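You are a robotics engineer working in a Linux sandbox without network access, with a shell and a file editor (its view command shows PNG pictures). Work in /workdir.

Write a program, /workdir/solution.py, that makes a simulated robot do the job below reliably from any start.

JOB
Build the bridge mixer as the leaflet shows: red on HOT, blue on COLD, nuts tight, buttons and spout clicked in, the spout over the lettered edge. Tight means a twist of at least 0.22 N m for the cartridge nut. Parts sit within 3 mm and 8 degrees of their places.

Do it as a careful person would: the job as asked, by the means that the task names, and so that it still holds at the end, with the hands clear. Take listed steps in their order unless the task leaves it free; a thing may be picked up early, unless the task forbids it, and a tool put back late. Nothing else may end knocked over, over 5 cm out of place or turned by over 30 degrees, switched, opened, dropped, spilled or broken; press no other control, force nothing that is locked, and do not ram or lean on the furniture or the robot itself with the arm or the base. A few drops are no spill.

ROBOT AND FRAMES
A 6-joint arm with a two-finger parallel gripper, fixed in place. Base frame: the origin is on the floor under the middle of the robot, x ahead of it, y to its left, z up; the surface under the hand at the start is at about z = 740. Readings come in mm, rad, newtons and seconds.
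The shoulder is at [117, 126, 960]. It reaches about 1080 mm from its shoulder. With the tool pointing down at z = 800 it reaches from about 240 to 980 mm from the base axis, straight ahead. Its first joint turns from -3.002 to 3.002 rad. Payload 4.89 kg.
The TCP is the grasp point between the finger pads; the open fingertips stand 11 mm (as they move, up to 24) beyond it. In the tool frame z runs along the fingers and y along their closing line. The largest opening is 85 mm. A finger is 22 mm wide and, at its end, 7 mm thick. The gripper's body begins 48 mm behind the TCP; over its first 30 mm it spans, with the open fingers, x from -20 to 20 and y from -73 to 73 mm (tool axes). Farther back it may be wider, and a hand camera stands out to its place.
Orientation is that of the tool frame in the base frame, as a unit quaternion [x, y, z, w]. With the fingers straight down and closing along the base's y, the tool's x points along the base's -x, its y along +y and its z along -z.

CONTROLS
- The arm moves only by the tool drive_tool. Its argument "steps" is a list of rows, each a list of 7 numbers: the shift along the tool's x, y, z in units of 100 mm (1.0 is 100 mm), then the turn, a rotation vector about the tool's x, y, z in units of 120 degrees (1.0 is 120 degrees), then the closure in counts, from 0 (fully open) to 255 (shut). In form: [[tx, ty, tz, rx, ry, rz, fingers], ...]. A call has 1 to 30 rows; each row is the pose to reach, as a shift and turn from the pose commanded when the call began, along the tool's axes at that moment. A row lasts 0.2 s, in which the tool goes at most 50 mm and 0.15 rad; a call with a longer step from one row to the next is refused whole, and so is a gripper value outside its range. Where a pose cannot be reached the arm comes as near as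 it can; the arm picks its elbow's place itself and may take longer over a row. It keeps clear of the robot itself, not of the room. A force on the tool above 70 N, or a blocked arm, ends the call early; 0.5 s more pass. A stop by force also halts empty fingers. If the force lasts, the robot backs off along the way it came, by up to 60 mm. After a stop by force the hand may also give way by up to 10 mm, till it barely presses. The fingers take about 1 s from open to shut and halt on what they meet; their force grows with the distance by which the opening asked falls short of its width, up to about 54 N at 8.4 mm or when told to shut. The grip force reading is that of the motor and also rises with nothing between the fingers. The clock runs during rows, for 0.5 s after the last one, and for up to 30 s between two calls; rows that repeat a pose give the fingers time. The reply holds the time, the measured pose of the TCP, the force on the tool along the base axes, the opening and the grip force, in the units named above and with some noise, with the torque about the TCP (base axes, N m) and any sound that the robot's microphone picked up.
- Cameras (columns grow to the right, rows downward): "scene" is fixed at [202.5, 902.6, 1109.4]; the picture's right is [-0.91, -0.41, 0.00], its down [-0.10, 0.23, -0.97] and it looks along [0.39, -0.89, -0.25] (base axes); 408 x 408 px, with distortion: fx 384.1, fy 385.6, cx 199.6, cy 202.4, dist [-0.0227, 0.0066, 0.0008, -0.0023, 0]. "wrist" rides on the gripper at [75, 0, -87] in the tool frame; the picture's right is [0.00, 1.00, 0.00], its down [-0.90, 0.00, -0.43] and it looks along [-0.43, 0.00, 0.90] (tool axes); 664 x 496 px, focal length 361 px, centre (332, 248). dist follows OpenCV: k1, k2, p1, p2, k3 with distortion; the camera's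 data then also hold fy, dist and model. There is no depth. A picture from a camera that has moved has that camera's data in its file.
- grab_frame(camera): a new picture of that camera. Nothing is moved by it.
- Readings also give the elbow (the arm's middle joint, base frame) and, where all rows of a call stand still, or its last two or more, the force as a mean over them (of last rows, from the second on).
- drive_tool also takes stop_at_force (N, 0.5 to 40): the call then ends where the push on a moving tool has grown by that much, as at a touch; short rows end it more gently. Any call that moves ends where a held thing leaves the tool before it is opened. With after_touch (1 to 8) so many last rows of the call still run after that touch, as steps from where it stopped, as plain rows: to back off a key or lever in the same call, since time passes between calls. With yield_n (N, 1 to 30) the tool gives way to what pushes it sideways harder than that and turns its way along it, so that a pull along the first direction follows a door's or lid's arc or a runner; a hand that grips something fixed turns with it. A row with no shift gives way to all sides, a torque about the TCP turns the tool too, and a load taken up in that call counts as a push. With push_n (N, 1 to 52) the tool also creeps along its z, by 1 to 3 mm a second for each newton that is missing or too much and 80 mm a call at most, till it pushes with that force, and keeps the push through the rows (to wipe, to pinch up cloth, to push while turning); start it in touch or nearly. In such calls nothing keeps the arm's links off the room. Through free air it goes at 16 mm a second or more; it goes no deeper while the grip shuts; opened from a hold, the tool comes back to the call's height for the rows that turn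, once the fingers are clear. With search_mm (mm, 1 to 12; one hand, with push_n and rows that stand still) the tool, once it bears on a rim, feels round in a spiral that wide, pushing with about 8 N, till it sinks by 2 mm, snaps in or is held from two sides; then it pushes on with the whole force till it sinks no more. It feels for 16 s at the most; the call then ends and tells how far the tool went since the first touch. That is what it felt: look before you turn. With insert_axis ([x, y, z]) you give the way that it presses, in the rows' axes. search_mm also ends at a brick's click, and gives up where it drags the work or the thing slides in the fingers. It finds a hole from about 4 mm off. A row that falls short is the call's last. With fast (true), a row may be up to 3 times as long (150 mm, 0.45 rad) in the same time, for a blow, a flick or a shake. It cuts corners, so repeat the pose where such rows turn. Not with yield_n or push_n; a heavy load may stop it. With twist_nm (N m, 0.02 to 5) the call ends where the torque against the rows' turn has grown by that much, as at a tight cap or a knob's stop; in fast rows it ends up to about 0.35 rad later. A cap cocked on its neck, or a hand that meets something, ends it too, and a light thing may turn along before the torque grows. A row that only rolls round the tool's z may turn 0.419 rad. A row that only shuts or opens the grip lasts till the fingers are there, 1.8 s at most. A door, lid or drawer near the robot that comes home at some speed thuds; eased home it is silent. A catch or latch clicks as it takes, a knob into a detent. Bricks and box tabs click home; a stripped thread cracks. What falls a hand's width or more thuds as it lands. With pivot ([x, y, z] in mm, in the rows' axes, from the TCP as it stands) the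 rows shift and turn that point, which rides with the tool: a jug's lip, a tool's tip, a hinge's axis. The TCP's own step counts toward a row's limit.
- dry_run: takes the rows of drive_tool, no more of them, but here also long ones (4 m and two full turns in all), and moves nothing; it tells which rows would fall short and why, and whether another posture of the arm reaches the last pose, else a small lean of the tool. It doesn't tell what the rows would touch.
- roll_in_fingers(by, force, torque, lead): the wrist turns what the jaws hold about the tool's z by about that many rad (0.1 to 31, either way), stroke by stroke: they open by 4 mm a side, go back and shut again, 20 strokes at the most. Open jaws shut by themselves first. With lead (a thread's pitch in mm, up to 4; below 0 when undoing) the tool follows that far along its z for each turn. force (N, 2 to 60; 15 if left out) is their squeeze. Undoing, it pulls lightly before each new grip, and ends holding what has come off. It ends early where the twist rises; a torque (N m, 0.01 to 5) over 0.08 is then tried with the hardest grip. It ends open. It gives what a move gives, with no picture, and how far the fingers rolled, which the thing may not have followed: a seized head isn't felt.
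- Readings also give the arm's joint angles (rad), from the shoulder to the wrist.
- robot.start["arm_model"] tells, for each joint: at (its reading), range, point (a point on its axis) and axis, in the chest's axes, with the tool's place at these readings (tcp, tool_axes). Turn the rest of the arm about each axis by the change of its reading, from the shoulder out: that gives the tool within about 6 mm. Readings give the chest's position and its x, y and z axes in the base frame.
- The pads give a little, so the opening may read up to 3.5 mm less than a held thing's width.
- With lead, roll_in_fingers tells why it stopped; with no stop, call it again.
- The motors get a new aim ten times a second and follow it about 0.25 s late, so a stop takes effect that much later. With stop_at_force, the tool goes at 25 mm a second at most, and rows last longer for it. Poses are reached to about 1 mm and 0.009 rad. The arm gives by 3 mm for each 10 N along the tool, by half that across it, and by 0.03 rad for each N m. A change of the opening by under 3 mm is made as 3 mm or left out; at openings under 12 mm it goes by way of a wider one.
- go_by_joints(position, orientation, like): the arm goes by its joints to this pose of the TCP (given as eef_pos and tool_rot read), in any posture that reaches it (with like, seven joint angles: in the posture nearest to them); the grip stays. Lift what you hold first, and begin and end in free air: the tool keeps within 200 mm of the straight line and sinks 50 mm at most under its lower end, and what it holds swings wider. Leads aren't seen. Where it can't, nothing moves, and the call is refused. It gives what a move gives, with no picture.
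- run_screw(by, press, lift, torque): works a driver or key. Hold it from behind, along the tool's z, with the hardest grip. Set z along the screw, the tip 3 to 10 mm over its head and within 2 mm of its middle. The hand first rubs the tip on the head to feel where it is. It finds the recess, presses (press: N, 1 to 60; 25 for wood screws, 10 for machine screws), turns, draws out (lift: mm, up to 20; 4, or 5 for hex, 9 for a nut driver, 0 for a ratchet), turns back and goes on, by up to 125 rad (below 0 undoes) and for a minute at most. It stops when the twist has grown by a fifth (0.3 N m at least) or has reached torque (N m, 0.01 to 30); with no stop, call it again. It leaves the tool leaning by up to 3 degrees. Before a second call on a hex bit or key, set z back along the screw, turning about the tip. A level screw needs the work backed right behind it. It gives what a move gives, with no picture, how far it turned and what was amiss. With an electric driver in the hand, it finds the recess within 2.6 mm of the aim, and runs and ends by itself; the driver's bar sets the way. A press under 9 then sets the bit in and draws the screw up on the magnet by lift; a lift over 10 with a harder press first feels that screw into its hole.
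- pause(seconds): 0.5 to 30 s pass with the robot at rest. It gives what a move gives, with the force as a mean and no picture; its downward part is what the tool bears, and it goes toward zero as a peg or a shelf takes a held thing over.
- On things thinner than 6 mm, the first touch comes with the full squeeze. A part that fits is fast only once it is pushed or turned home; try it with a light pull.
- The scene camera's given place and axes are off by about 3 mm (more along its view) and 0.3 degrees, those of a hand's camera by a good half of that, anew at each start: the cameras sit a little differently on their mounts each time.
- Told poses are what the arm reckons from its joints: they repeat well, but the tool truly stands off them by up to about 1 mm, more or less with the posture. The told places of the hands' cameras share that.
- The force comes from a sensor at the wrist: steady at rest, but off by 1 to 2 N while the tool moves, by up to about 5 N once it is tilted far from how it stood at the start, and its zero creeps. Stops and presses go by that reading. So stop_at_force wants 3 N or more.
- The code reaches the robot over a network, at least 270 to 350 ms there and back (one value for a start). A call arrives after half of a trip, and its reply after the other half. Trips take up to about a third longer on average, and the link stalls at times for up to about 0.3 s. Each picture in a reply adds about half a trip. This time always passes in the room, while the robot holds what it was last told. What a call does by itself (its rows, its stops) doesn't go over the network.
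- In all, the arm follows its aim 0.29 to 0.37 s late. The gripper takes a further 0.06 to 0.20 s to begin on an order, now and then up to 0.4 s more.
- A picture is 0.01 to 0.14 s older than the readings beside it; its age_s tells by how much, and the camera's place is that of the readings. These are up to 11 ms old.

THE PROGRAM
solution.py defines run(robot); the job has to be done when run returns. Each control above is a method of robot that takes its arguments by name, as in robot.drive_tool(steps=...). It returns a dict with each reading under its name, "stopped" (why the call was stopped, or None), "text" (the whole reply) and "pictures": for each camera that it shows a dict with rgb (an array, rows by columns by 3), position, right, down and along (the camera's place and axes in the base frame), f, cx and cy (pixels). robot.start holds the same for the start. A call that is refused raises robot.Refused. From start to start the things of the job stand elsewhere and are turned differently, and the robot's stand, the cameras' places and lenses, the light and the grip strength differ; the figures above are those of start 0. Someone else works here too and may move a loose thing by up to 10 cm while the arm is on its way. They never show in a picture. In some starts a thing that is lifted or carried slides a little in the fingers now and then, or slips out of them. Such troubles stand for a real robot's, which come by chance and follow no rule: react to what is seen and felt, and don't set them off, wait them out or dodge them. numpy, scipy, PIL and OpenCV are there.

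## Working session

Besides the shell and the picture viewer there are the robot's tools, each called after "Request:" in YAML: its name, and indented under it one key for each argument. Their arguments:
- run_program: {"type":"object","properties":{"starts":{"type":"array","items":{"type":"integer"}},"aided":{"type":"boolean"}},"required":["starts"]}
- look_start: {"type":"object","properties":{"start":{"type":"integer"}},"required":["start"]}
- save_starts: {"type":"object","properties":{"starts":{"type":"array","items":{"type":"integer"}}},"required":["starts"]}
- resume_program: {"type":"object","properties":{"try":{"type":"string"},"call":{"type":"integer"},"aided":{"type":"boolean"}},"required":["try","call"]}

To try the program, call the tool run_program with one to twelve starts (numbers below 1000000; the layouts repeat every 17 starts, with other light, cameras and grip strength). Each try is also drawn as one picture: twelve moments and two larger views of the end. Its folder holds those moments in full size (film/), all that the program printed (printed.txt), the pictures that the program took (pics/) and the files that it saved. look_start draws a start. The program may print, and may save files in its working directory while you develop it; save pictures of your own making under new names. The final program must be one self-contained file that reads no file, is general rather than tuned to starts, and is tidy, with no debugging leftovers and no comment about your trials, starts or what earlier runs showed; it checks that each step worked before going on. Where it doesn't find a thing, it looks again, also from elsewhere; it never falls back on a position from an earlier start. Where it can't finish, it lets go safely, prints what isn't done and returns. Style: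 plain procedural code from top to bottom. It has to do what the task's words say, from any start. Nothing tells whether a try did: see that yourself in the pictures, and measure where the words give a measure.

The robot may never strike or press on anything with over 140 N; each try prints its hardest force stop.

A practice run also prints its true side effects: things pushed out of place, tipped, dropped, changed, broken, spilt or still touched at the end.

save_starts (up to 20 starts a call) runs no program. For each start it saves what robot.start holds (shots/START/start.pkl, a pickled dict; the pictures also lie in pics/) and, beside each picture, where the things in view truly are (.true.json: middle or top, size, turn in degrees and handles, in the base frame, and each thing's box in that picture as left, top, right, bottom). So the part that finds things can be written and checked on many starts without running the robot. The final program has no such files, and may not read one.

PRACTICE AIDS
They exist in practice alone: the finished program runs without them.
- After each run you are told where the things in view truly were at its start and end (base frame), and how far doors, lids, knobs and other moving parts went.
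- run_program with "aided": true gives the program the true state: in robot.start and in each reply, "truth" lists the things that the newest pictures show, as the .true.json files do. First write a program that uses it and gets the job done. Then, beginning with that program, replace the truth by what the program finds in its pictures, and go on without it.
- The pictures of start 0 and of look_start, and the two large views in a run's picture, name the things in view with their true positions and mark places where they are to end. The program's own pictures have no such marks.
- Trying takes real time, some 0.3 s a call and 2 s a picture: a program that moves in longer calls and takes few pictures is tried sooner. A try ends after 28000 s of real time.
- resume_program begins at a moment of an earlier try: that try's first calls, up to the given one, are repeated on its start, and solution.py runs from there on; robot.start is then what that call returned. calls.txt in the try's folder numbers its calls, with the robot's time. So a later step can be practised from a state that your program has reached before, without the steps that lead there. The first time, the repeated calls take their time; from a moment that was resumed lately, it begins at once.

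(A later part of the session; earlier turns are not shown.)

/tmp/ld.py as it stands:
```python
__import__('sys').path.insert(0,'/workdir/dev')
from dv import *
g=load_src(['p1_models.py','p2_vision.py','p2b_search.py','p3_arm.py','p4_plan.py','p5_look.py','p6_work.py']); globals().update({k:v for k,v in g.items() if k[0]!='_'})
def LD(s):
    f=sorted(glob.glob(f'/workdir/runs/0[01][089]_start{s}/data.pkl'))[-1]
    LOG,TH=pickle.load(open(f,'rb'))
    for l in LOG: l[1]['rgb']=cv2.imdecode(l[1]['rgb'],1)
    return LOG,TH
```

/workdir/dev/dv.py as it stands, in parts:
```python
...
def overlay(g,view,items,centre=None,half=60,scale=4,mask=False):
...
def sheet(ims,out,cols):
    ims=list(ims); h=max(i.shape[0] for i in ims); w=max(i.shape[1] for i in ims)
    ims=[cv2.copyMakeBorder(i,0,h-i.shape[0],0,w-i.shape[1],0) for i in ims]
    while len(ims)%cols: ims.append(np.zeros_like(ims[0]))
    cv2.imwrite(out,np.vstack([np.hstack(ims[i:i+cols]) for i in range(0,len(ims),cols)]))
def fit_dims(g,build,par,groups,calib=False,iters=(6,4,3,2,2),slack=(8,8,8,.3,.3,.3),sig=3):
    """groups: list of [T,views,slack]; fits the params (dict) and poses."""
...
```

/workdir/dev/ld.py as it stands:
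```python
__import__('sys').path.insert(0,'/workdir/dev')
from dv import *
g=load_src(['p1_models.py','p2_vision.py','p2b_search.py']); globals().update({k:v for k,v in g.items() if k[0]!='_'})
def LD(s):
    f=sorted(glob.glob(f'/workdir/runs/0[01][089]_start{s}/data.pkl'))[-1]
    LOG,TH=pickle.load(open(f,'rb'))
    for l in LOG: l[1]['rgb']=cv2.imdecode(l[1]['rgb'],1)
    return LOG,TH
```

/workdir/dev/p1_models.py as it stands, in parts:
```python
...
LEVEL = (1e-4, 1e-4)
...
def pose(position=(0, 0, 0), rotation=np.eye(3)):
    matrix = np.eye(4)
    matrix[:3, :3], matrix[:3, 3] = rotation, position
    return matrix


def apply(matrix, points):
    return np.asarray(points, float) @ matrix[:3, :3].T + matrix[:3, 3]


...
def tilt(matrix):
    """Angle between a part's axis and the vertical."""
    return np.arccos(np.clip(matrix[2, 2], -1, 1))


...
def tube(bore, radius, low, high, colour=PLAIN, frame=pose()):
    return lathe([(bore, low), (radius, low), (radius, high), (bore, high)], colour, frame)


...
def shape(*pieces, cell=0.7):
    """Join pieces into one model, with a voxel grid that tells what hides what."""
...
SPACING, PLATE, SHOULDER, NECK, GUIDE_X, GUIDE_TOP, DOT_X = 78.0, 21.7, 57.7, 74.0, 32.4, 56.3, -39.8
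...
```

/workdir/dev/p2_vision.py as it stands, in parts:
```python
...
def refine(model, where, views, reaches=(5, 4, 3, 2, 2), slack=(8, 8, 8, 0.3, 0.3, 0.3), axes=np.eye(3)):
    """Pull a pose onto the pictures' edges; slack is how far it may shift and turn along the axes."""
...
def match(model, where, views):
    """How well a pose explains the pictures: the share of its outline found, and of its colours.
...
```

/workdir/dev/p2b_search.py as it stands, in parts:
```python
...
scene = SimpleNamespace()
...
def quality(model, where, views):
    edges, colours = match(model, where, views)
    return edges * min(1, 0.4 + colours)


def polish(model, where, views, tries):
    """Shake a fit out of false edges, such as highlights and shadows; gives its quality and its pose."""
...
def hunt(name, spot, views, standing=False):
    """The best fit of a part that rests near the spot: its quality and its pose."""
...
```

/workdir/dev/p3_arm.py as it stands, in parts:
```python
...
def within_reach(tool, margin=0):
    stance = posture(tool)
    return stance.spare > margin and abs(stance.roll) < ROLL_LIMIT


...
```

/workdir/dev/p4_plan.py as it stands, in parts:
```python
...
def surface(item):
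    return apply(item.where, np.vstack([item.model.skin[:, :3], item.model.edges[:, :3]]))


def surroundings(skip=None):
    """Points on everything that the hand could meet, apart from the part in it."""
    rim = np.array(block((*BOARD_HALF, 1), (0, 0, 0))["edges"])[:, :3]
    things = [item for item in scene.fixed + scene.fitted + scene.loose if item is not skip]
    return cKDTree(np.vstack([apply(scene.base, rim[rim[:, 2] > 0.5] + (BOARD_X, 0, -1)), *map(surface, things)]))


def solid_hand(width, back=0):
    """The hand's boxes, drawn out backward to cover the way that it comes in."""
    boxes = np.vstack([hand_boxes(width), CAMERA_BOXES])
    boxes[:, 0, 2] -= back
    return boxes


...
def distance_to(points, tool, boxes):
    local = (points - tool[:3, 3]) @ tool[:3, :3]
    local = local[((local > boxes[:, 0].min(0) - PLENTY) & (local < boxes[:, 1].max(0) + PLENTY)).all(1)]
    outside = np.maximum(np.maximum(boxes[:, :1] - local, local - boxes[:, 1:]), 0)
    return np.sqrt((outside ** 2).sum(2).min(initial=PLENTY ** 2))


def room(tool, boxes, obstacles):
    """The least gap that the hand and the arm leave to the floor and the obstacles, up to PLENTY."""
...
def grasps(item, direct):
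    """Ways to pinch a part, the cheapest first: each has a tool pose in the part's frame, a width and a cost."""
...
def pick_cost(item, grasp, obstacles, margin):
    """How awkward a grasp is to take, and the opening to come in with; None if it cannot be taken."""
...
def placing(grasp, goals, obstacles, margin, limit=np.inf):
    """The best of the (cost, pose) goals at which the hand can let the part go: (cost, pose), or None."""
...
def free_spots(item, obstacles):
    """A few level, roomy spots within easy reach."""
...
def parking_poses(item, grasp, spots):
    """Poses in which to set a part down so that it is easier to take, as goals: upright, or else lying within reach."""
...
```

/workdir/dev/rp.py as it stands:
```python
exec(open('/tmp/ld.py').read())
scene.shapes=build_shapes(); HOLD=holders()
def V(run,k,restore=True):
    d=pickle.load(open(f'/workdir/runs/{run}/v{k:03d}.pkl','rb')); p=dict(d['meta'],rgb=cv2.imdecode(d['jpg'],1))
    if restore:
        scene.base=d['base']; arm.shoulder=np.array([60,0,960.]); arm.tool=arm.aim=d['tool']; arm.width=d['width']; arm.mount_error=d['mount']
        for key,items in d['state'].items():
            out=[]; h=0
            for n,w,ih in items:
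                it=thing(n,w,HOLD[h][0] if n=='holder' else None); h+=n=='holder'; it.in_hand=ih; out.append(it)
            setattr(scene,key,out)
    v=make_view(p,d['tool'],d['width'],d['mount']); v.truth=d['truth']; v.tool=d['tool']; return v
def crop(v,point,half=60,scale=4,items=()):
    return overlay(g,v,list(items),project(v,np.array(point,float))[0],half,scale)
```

```bash
cd /workdir; cat /tmp/why.py; cat /tmp/pl.py; cat > /tmp/a3.py <<'E'
exec(open('/workdir/dev/rp.py').read())
v=V('012_start14',87)
item=[i for i in scene.loose if i.name=='limiter'][0]
print(item.where.round(2))
obst=surroundings(item); spots=free_spots(item,obst); print(spots)
n=0
for gr in grasps(item,False):
    p=np.degrees(np.arccos(-gr.tool[2,2]))
    if p>70: continue
    t=pick_cost(item,gr,obst,1.8)
    tool=item.where@gr.tool
    goals=[x for x in parking_poses(item,gr,spots) if x[0]<4]
    pl=placing(gr,goals,obst,1.2) if t else None
    if n<25 or t: print(round(p),round(gr.cost,1),'reach',within_reach(tool,2),'room',round(room(tool,solid_hand(18),obst),1),'self',round(distance_to(surface(item),tool,solid_hand(21.6)),1),t,len(goals),pl and pl[0])
    n+=1
    if n>120: break
E
export OMP_NUM_THREADS=1 OPENBLAS_NUM_THREADS=1; python3 /tmp/a3.py
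```

```text
exec(open('/tmp/pl.py').read().split("if __name__")[0])
from collections import Counter
for a in sys.argv[1:]:
    s,n=a.split(':'); s=int(s)
    L,TH=LD(s); SETUP(s,TH); st=pickle.load(open(f'shots/{s}/start.pkl','rb'))
    arm.shoulder=np.array(st['chest position'],float)+st['arm_model']['point'][0]
    scene.loose=[thing(k,w) for k,w in pickle.load(open(f'/tmp/stock{s}.pkl','rb'))]
    order=[k for k,_ in STEPS]
    scene.loose=[x for x in scene.loose if order.index(x.name)>=order.index(n)]
    item=max([x for x in scene.loose if x.name==n],key=lambda x:tilt(x.where))
    ob=surroundings(item); spots=free_spots(item,ob); C=Counter(); best=[]
    print(a,'item',middle(item).round(),np.degrees(tilt(item.where)).round())
    for G in grasps(item,False):
        gr=G.tool; tool=item.where@gr; w=G.width; skin=surface(item)
        if not all(within_reach(shifted(tool, shift), 2) for shift in (0 * Z, 35 * Z, -BACK_OFF * tool[:3, 2])): C['reach',w]+=1; continue
        shut=room(tool,solid_hand(w),ob); own=distance_to(skin,tool,solid_hand(w+3.6))
        op=room(tool,solid_hand(w+6,45),ob); own2=distance_to(skin,tool,solid_hand(w+6,45))
        cs=hand_corners(tool,solid_hand(w)); fl=(cs[:,2]-floor_height(cs)).min()
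        best.append((round(min(shut,op),1),round(shut,1),round(op,1),round(fl,1),round(own,1),round(own2,1),w,*apply(tool,(0,0,15)).round(),int(np.degrees(np.arccos(np.clip(-tool[2,2],-1,1))))))
        if not pick_cost(item,G,ob,0.3): C['pick',w]+=1; continue
        C['place' if not placing(G,parking_poses(item,G,spots),ob,1.2) else 'ok',w]+=1
    print(C); [print(tuple(map(float,b))) for b in sorted(best)[::-2][:12]]
exec(open('/tmp/f1.py').read())
STEPS=[(n,y) for n in ('cartridge','nut','shroud','handle','button') for y in (SPACING,-SPACING)]
STEPS=[(('red ' if y>0 else 'blue ')+n if n in('cartridge','button') else n,(0,y,0)) for n,y in STEPS]+[('limiter',(0,0,0)),('ring',(0,0,0)),('lift rod',(GUIDE_X,0,0)),('spout',(0,0,0))]
def desc(item,gr):
    T=item.where@gr.tool
    return 'w%d p%d l%d o%d r%.1f'%(gr.width,np.degrees(np.arccos(np.clip(-gr.tool[2,2],-1,1))),np.degrees(np.arccos(np.clip(-T[2,2],-1,1))),gr.opening-gr.width,room(T,solid_hand(gr.opening,45),surroundings(item)))
if __name__=='__main__':
  for s in map(int,sys.argv[1:]):
    L,TH=LD(s); SETUP(s,TH); st=pickle.load(open(f'shots/{s}/start.pkl','rb'))
    arm.shoulder=np.array(st['chest position'],float)+st['arm_model']['point'][0]
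    scene.loose=[thing(n,w) for n,w in pickle.load(open(f'/tmp/stock{s}.pkl','rb'))]
    out=[];t0=time.time()
    for n,c in STEPS:
        sock=scene.base@pose(c); item=min([x for x in scene.loose if x.name==n],key=lambda x:np.linalg.norm(middle(x)-sock[:3,3])); txt=''
        for k in range(4):
            p=choose_grasp(item,sock)
            if not p: txt+='NONE'; break
            if p.direct: txt+=desc(item,p); break
            txt+='PARK(%s ->%d) '%(desc(item,p),np.degrees(tilt(p.goal))); item.where=p.goal
        if 'PARK' in txt or 'NONE' in txt or n=='spout' or float(txt.split('r')[-1].split()[0])<2.4: out.append(n+': '+txt)
        scene.loose=[x for x in scene.loose if x is not item]; item.where=sock@pose(PARTS[n].seat*Z); scene.fitted.append(item)
    print(s,round(time.time()-t0),'; '.join(out),flush=True)
[[-2.0000e-01  5.6000e-01 -8.0000e-01  4.6754e+02]
 [ 3.2000e-01 -7.4000e-01 -6.0000e-01 -2.8062e+02]
 [-9.2000e-01 -3.8000e-01 -3.0000e-02  7.4767e+02]
 [ 0.0000e+00  0.0000e+00  0.0000e+00  1.0000e+00]]
[array([ 460.28661243, -224.7870873 ,  740.18723243]), array([460.12725533, -84.78717801, 740.18723243]), array([ 700.26369166, -204.51391666,  752.18723243])]
68 3.2 reach True room -4.0 self 1.8 None 0 None
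60 3.2 reach True room -3.9 self 1.8 None 0 None
45 3.2 reach True room -3.8 self 1.8 None 36 None
53 3.2 reach True room -3.9 self 1.8 None 0 None
45 3.2 reach True room -3.8 self 1.8 None 36 None
68 3.2 reach True room -4.0 self 1.8 None 36 None
53 3.2 reach True room -3.9 self 1.8 None 36 None
60 3.2 reach True room -3.9 self 1.8 None 36 None
68 3.9 reach True room -3.8 self 1.8 None 0 None
60 3.9 reach True room -3.7 self 1.8 None 0 None
53 3.9 reach True room -3.7 self 1.8 None 0 None
45 3.9 reach True room -3.6 self 1.8 None 36 None
30 3.9 reach True room -38.3 self 1.8 None 36 None
38 3.9 reach True room -20.8 self 1.8 None 36 None
45 3.9 reach True room -3.6 self 1.8 None 36 None
53 3.9 reach True room -3.7 self 1.8 None 36 None
60 3.9 reach True room -3.7 self 1.8 None 36 None
68 3.9 reach True room -3.8 self 1.8 None 0 None
38 3.9 reach True room -3.5 self 1.8 None 36 None
30 3.9 reach True room -3.5 self 1.8 None 36 None
45 4.0 reach True room -8.2 self 1.8 None 36 None
45 4.0 reach True room -7.7 self 1.8 None 36 None
45 4.0 reach True room -7.7 self 1.8 None 36 None
45 4.0 reach True room -8.2 self 1.8 None 36 None
53 4.1 reach True room -7.8 self 1.8 None 0 None
```

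```bash
cd /workdir; cat > /tmp/a2.py <<'E'
exec(open('/workdir/dev/rp.py').read())
vs=[V('012_start9',k) for k in (104,105,106,121,127)]
scene.fitted=[i for i in scene.fitted if i.name!='lift rod']
T=np.array([834,-5,757.]); m=scene.shapes['lift rod']
print([t for t in vs[0].truth if 'rod' in t['name']])
f,w=hunt('lift rod',T,vs); f,w=polish(m,w,vs,20); print(f,apply(w,m.middle),np.degrees(tilt(w)))
for v in vs: print(match(m,w,[v]))
ims=[crop(v,T,70,5,[(m,w)]) for v in vs[:2]]+[crop(v,T,70,5) for v in vs[:2]]
sheet(ims,'/tmp/o.png',2)
E
export OMP_NUM_THREADS=1 OPENBLAS_NUM_THREADS=1; python3 /tmp/a2.py
```

```text
[{'name': 'lift rod', 'centre': [834.0, -5.0, 757.0], 'size': [14.0, 14.0, 83.0], 'yaw': 173.0, 'tilt': 87, 'foot_top_z': [747.0, 768.0]}]
0.30063893819185206 [833.77088905  -4.68201973 755.4093998 ] 84.86540200799162
(np.float64(0.2992228663289185), np.float64(1.0))
(np.float64(0.28737703314675744), np.float64(1.0))
(np.float64(0.28201675211312377), np.float64(1.0))
(np.float64(0.25644398961531495), np.float64(1.0))
(np.float64(0.3219448251665019), np.float64(1.0))
```

View /tmp/o.png

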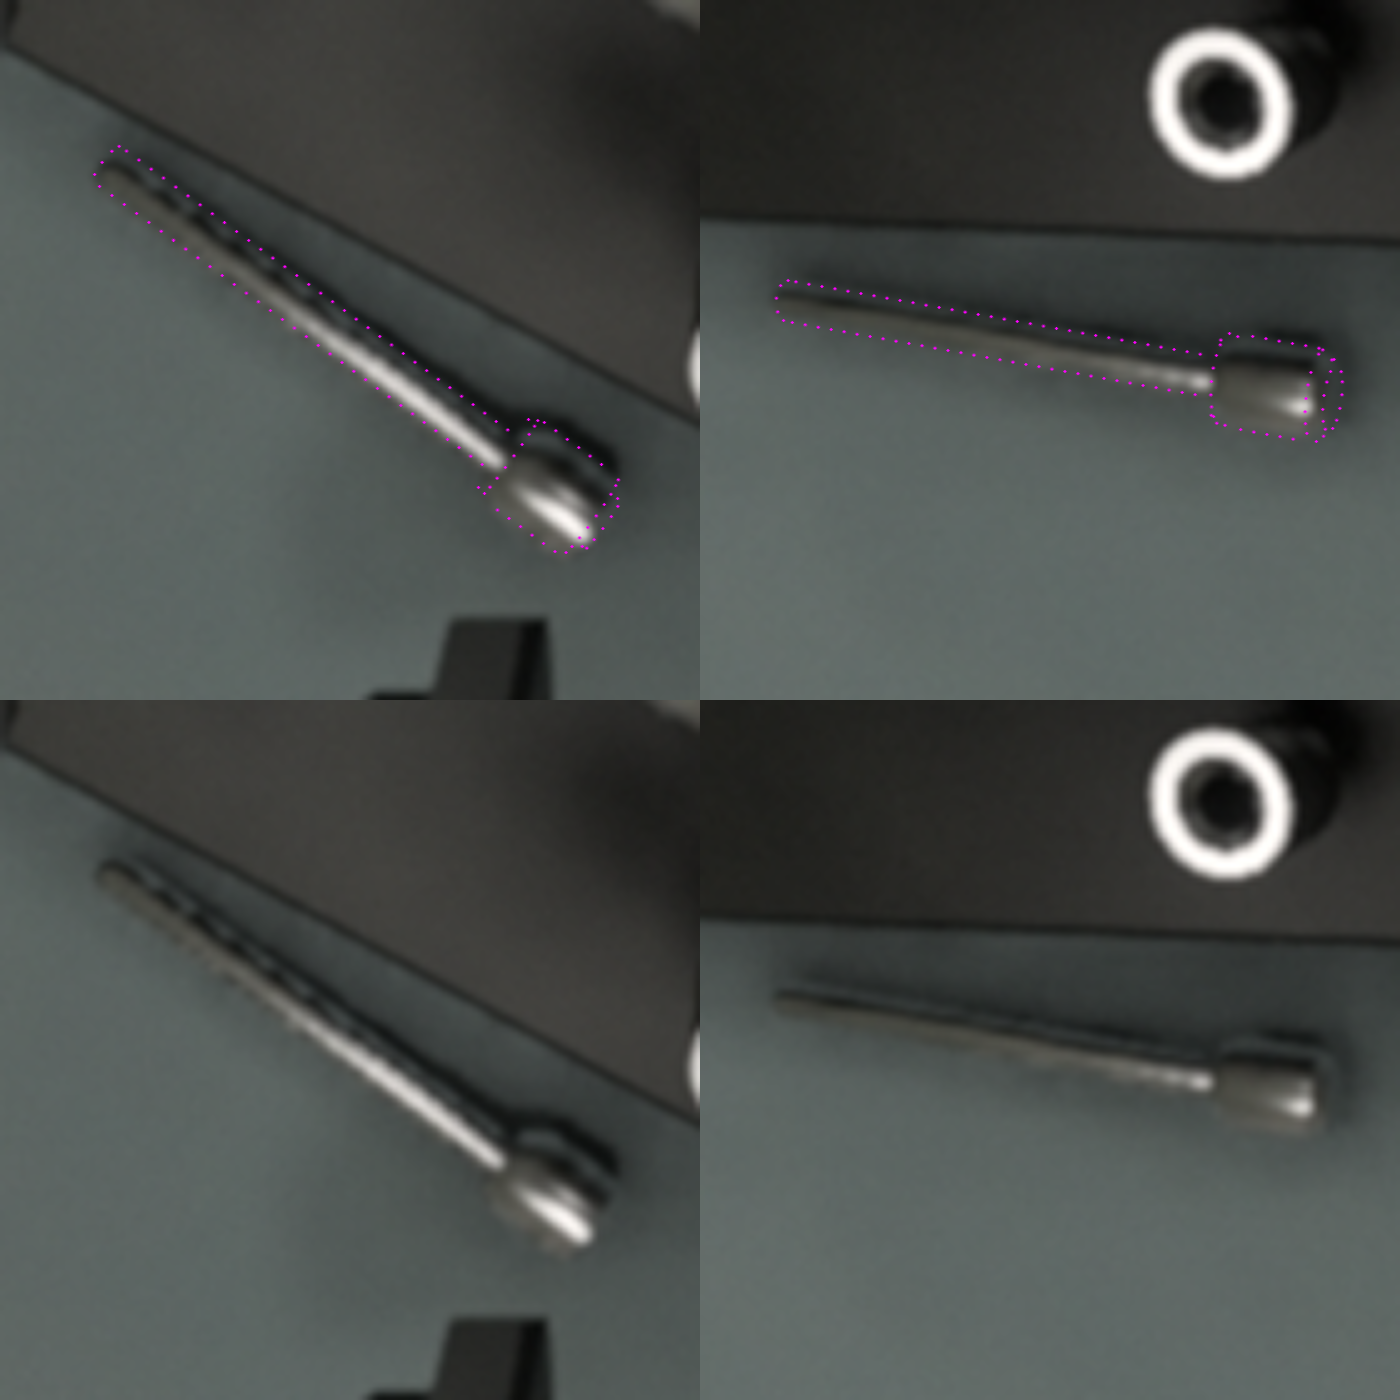

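```bash
cd /workdir; cat > /tmp/a2.py <<'E'
exec(open('/workdir/dev/rp.py').read())
import re
guide=shape(tube(3.9,6.8,PLATE,GUIDE_TOP)); 
for run in ('012_start0','012_start3','012_start4','012_start6','012_start9'):
    log=open(f'/workdir/runs/{run}/log.txt').read()
    ks=[int(re.search(r'p(\d+) green',log).group(1)),int(re.search(r'p(\d+) sits ring',log).group(1))]
    vs=[V(run,k) for k in [2,3,4,5,6,7]+ks]
    scene.fixed=[];scene.fitted=[];scene.loose=[];scene.held=[]
    out=[]
    for v in vs[-2:]:
        b=refine(scene.shapes['base'],scene.base,[v],(4,3,2,2),(1,1,0.01,*LEVEL,1e-3))
        gd=refine(guide,b@pose((GUIDE_X,0,0)),[v],(4,3,2,2),(2,2,0.01,*LEVEL,1e-3))
        out.append(((np.linalg.inv(b)@gd)[:2,3].round(2),round(match(guide,gd,[v])[0],2)))
    print(run,out)
v=V('012_start4',101); item=scene.held[0]; m=item.model
print(apply(item.where,m.middle))
w=refine(m,item.where,[v],(9,7,5,4,3,2)); print(quality(m,w,[v]),apply(w,m.middle),np.degrees(tilt(w)))
for n in (10,20,40):
    t=time.time(); f,w2=polish(m,w,[v],n); print(f,apply(w2,m.middle),np.degrees(tilt(w2)),time.time()-t)
w3=refine(m,item.where,[v],(24,18,12,9,7,5,4,3,2),(3,1,3,.1,.1,.1),v.tool[:3,:3]); print(quality(m,w3,[v]),apply(w3,m.middle),np.degrees(tilt(w3)))
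sheet([overlay(g,v,[(m,x)],(250,250),250,2) for x in (item.where,w2)],'/tmp/o.png',2)
E
export OMP_NUM_THREADS=1 OPENBLAS_NUM_THREADS=1; python3 /tmp/a2.py
```

```text
012_start0 [(array([31.89, -0.44]), np.float64(0.4)), (array([31.88, -0.33]), np.float64(0.3))]
012_start3 [(array([31.81, -0.24]), np.float64(0.36)), (array([33.31, -1.22]), np.float64(0.36))]
012_start4 [(array([32.94,  0.05]), np.float64(0.37)), (array([32.34, -1.11]), np.float64(0.21))]
012_start6 [(array([31.85, -0.29]), np.float64(0.34)), (array([33.16,  1.72]), np.float64(0.34))]
012_start9 [(array([31.79,  0.4 ]), np.float64(0.28)), (array([33.01,  1.56]), np.float64(0.31))]
[623.91603297 -14.83259631 911.11793714]
0.1907861962869852 [621.39506259 -13.36494313 906.09584747] 2.1419957768871356
0.2122012952037762 [621.35414566  -8.91602498 907.76054267] 2.457929493988686 0.30892491340637207
0.22526726880876666 [622.13245971  -9.23746594 909.68196745] 3.9973398053934743 0.52665114402771
0.30893013429743404 [623.88078443 -19.26978767 905.0927362 ] 10.043755816131519 1.201770544052124
0.5623312319335316 [623.25286142 -15.44372262 915.47909078] 5.61402170203687
```

View /tmp/o.png

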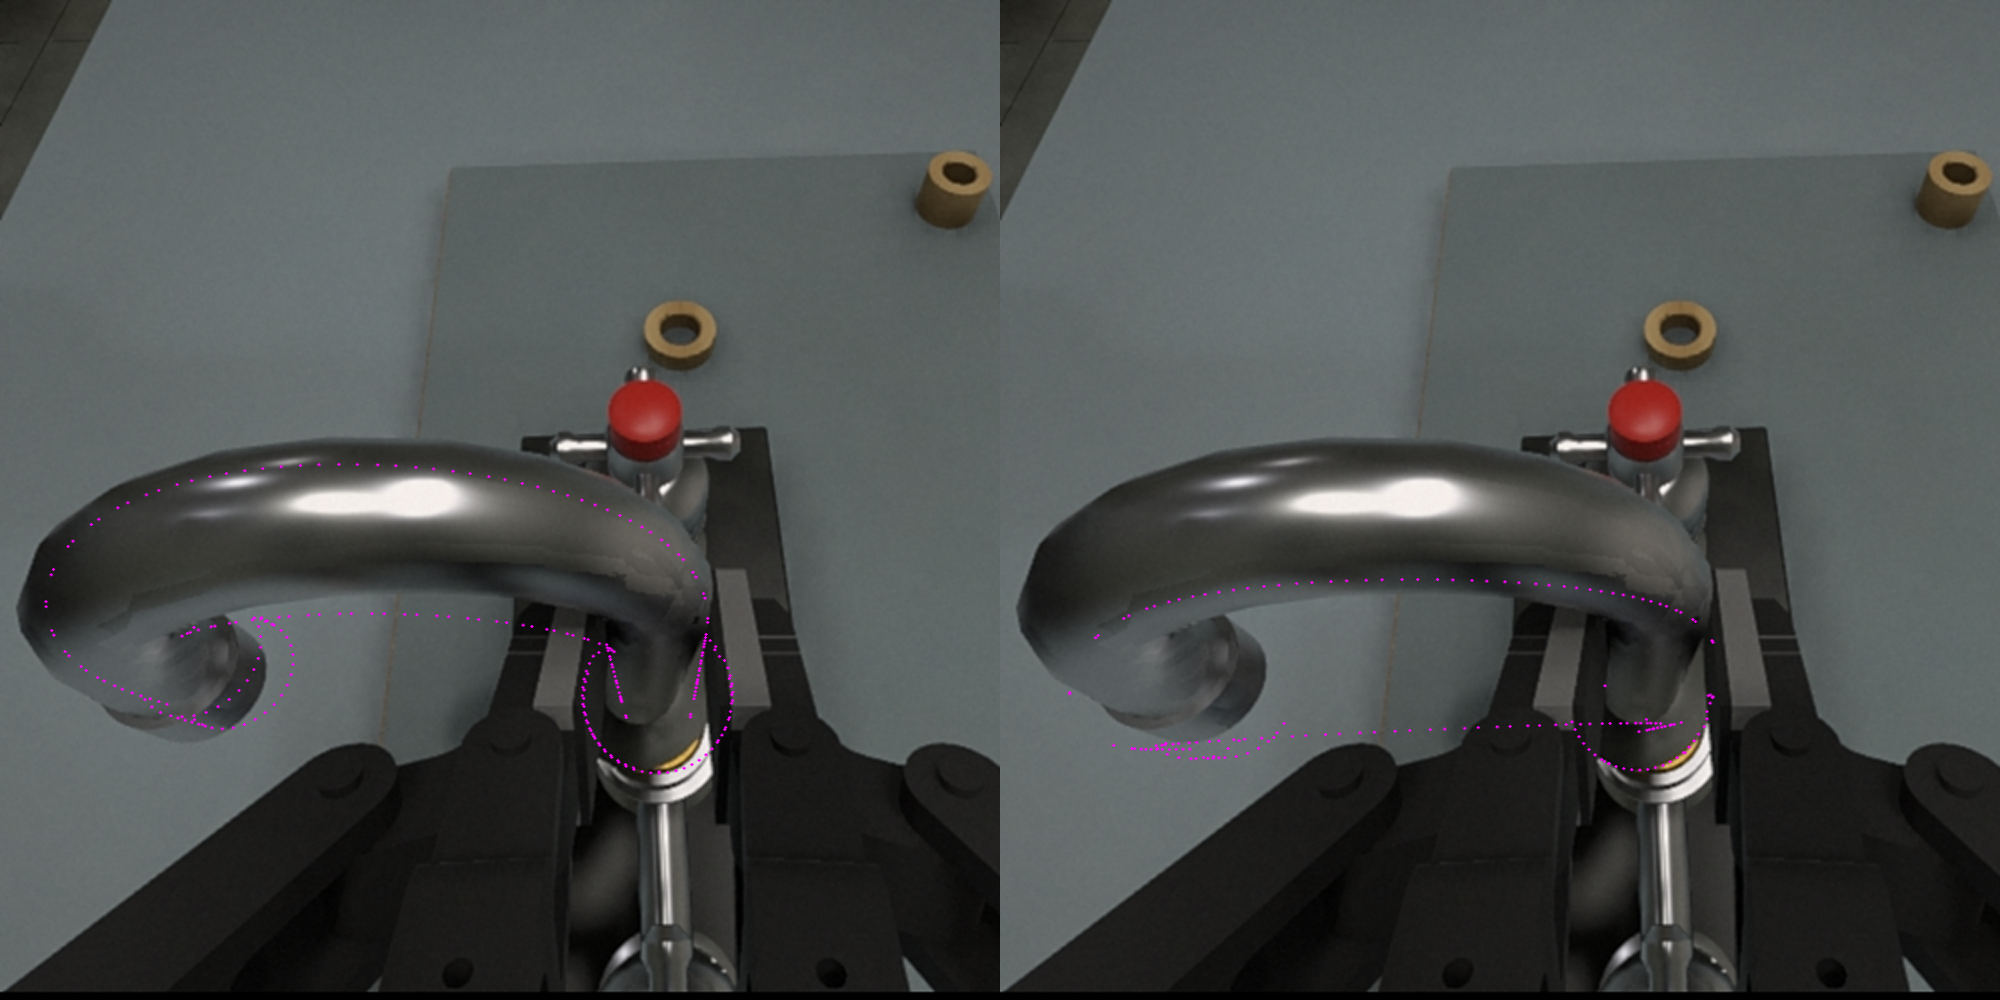

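```bash
cd /workdir; cat > /tmp/a2.py <<'E'
exec(open('/workdir/dev/rp.py').read())
import re
ims=[]
for run in ('012_start0','012_start3','012_start4','012_start6','012_start9'):
    log=open(f'/workdir/runs/{run}/log.txt').read()
    ks=[int(k) for k in re.findall(r'p(\d+) (?:green|sits ring|sits red|sits blue|sits nut|sits shroud)',log)]
    vs=[V(run,k) for k in ks]
    scene.fixed=[];scene.fitted=[];scene.loose=[];scene.held=[]
    for v in vs:
        b=refine(scene.shapes['base'],scene.base,[v],(4,3,2,2),(1,1,0.01,*LEVEL,1e-3)); v.camera=scene.base@np.linalg.inv(b)@v.camera
    res=[]
    for top in (50,52,54,56,58):
        ring=shape(tube(3.9,6.8,top-0.8,top))
        ring.edges=ring.edges[ring.edges[:,2]>top-0.1]; ring.hoops=ring.hoops[:0]
        gd=refine(ring,scene.base@pose((33,0,0)),vs,(4,3,2,2),(2,2,2,*LEVEL,1e-3))
        res.append((round(match(ring,gd,vs)[0],2),((np.linalg.inv(scene.base)@gd)[:3,3]+[0,0,top]).round(2),ring,gd))
    r=max(res,key=lambda r:r[0]); print(run,r[:2])
    ims+=[crop(v,apply(scene.base,(33,0,52)),30,6,[r[2:]]) for v in vs[-2:]]
sheet(ims[:8],'/tmp/o.png',4)
E
export OMP_NUM_THREADS=1 OPENBLAS_NUM_THREADS=1; python3 /tmp/a2.py
```

```text
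012_start0 (np.float64(0.42), array([32.78, -0.15, 51.61]))
012_start3 (np.float64(0.43), array([3.273e+01, 1.000e-02, 5.180e+01]))
012_start4 (np.float64(0.4), array([ 3.279e+01, -1.000e-02,  5.146e+01]))
012_start6 (np.float64(0.39), array([32.22, -0.24, 53.57]))
012_start9 (np.float64(0.33), array([ 3.195e+01, -2.000e-02,  5.467e+01]))
```

View /tmp/o.png

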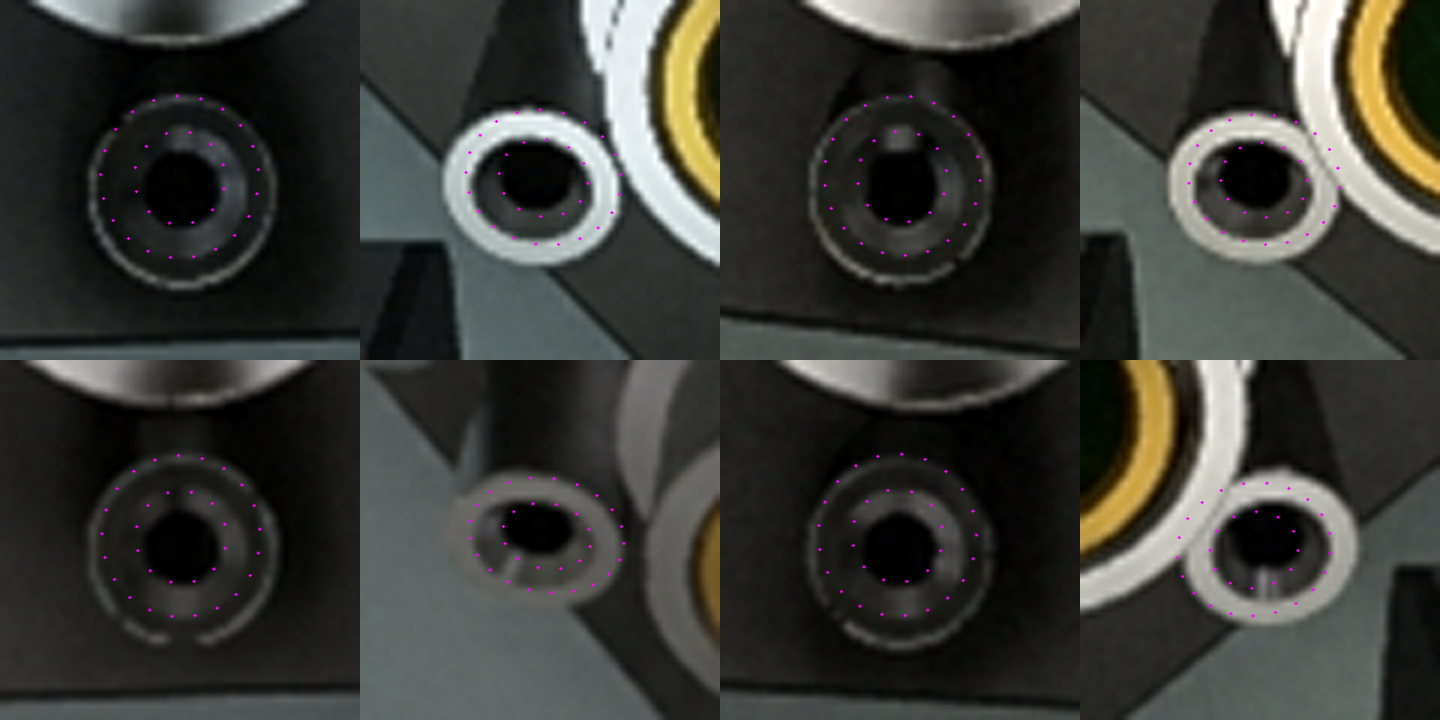

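```bash
cd /workdir; cat > /tmp/a2.py <<'E'
exec(open('/workdir/dev/rp.py').read())
import re
ims=[]
for run in ('012_start0','012_start3','012_start4','012_start6','012_start9'):
    log=open(f'/workdir/runs/{run}/log.txt').read()
    ks=[int(k) for k in re.findall(r'p(\d+) (?:green|sits ring|sits red|sits blue|sits nut|sits shroud)',log)]
    vs=[V(run,k) for k in ks]
    scene.fixed=[];scene.fitted=[];scene.loose=[];scene.held=[]
    for v in vs:
        b=refine(scene.shapes['base'],scene.base,[v],(4,3,2,2),(1,1,0.01,*LEVEL,1e-3)); v.camera=scene.base@np.linalg.inv(b)@v.camera
    def build(ro,ri):
        ring=shape(tube(ri,ro,50,52)); ring.edges=ring.edges[ring.edges[:,2]>51.9]; ring.hoops=ring.hoops[:0]; return ring
    G=[[scene.base@pose((34,0,0)),vs,(2,2,2,1e-4,1e-4,1e-4)]]
    m,_=fit_dims(g,build,dict(ro=8.2,ri=5.7),G,iters=(3,3,2,2,2))
    print(run,((np.linalg.inv(scene.base)@G[0][0])[:3,3]+[0,0,52]).round(2))
    ims+=[crop(v,apply(scene.base,(33,0,52)),30,4,[(m,G[0][0])]) for v in vs[-2:]]
sheet(ims[:10],'/tmp/o.png',5)
E
export OMP_NUM_THREADS=1 OPENBLAS_NUM_THREADS=1; python3 /tmp/a2.py
```

```text
{'ro': 7.84, 'ri': 5.23}
   [644.08 -15.22 751.67] [0.  0.  0.2] [0.78 1.  ]
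012_start0 [ 3.414e+01 -3.000e-02  5.200e+01]
{'ro': 7.82, 'ri': 5.26}
   [793.47  85.66 751.62] [-0.   0.  -0.1] [0.82 1.  ]
012_start3 [ 3.406e+01 -4.000e-02  5.215e+01]
{'ro': 7.86, 'ri': 5.21}
   [693.96 -14.63 751.75] [-0.   0.   0.1] [0.72 1.  ]
012_start4 [3.413e+01 2.000e-02 5.187e+01]
{'ro': 7.91, 'ri': 5.16}
   [693.64  35.7  751.99] [-0.  -0.   0.3] [0.79 1.  ]
012_start6 [3.400e+01 5.000e-02 5.215e+01]
{'ro': 8.03, 'ri': 5.02}
   [793.63  35.22 752.28] [-0.  -0.  -0.1] [0.68 1.  ]
012_start9 [33.97  0.   52.38]
```

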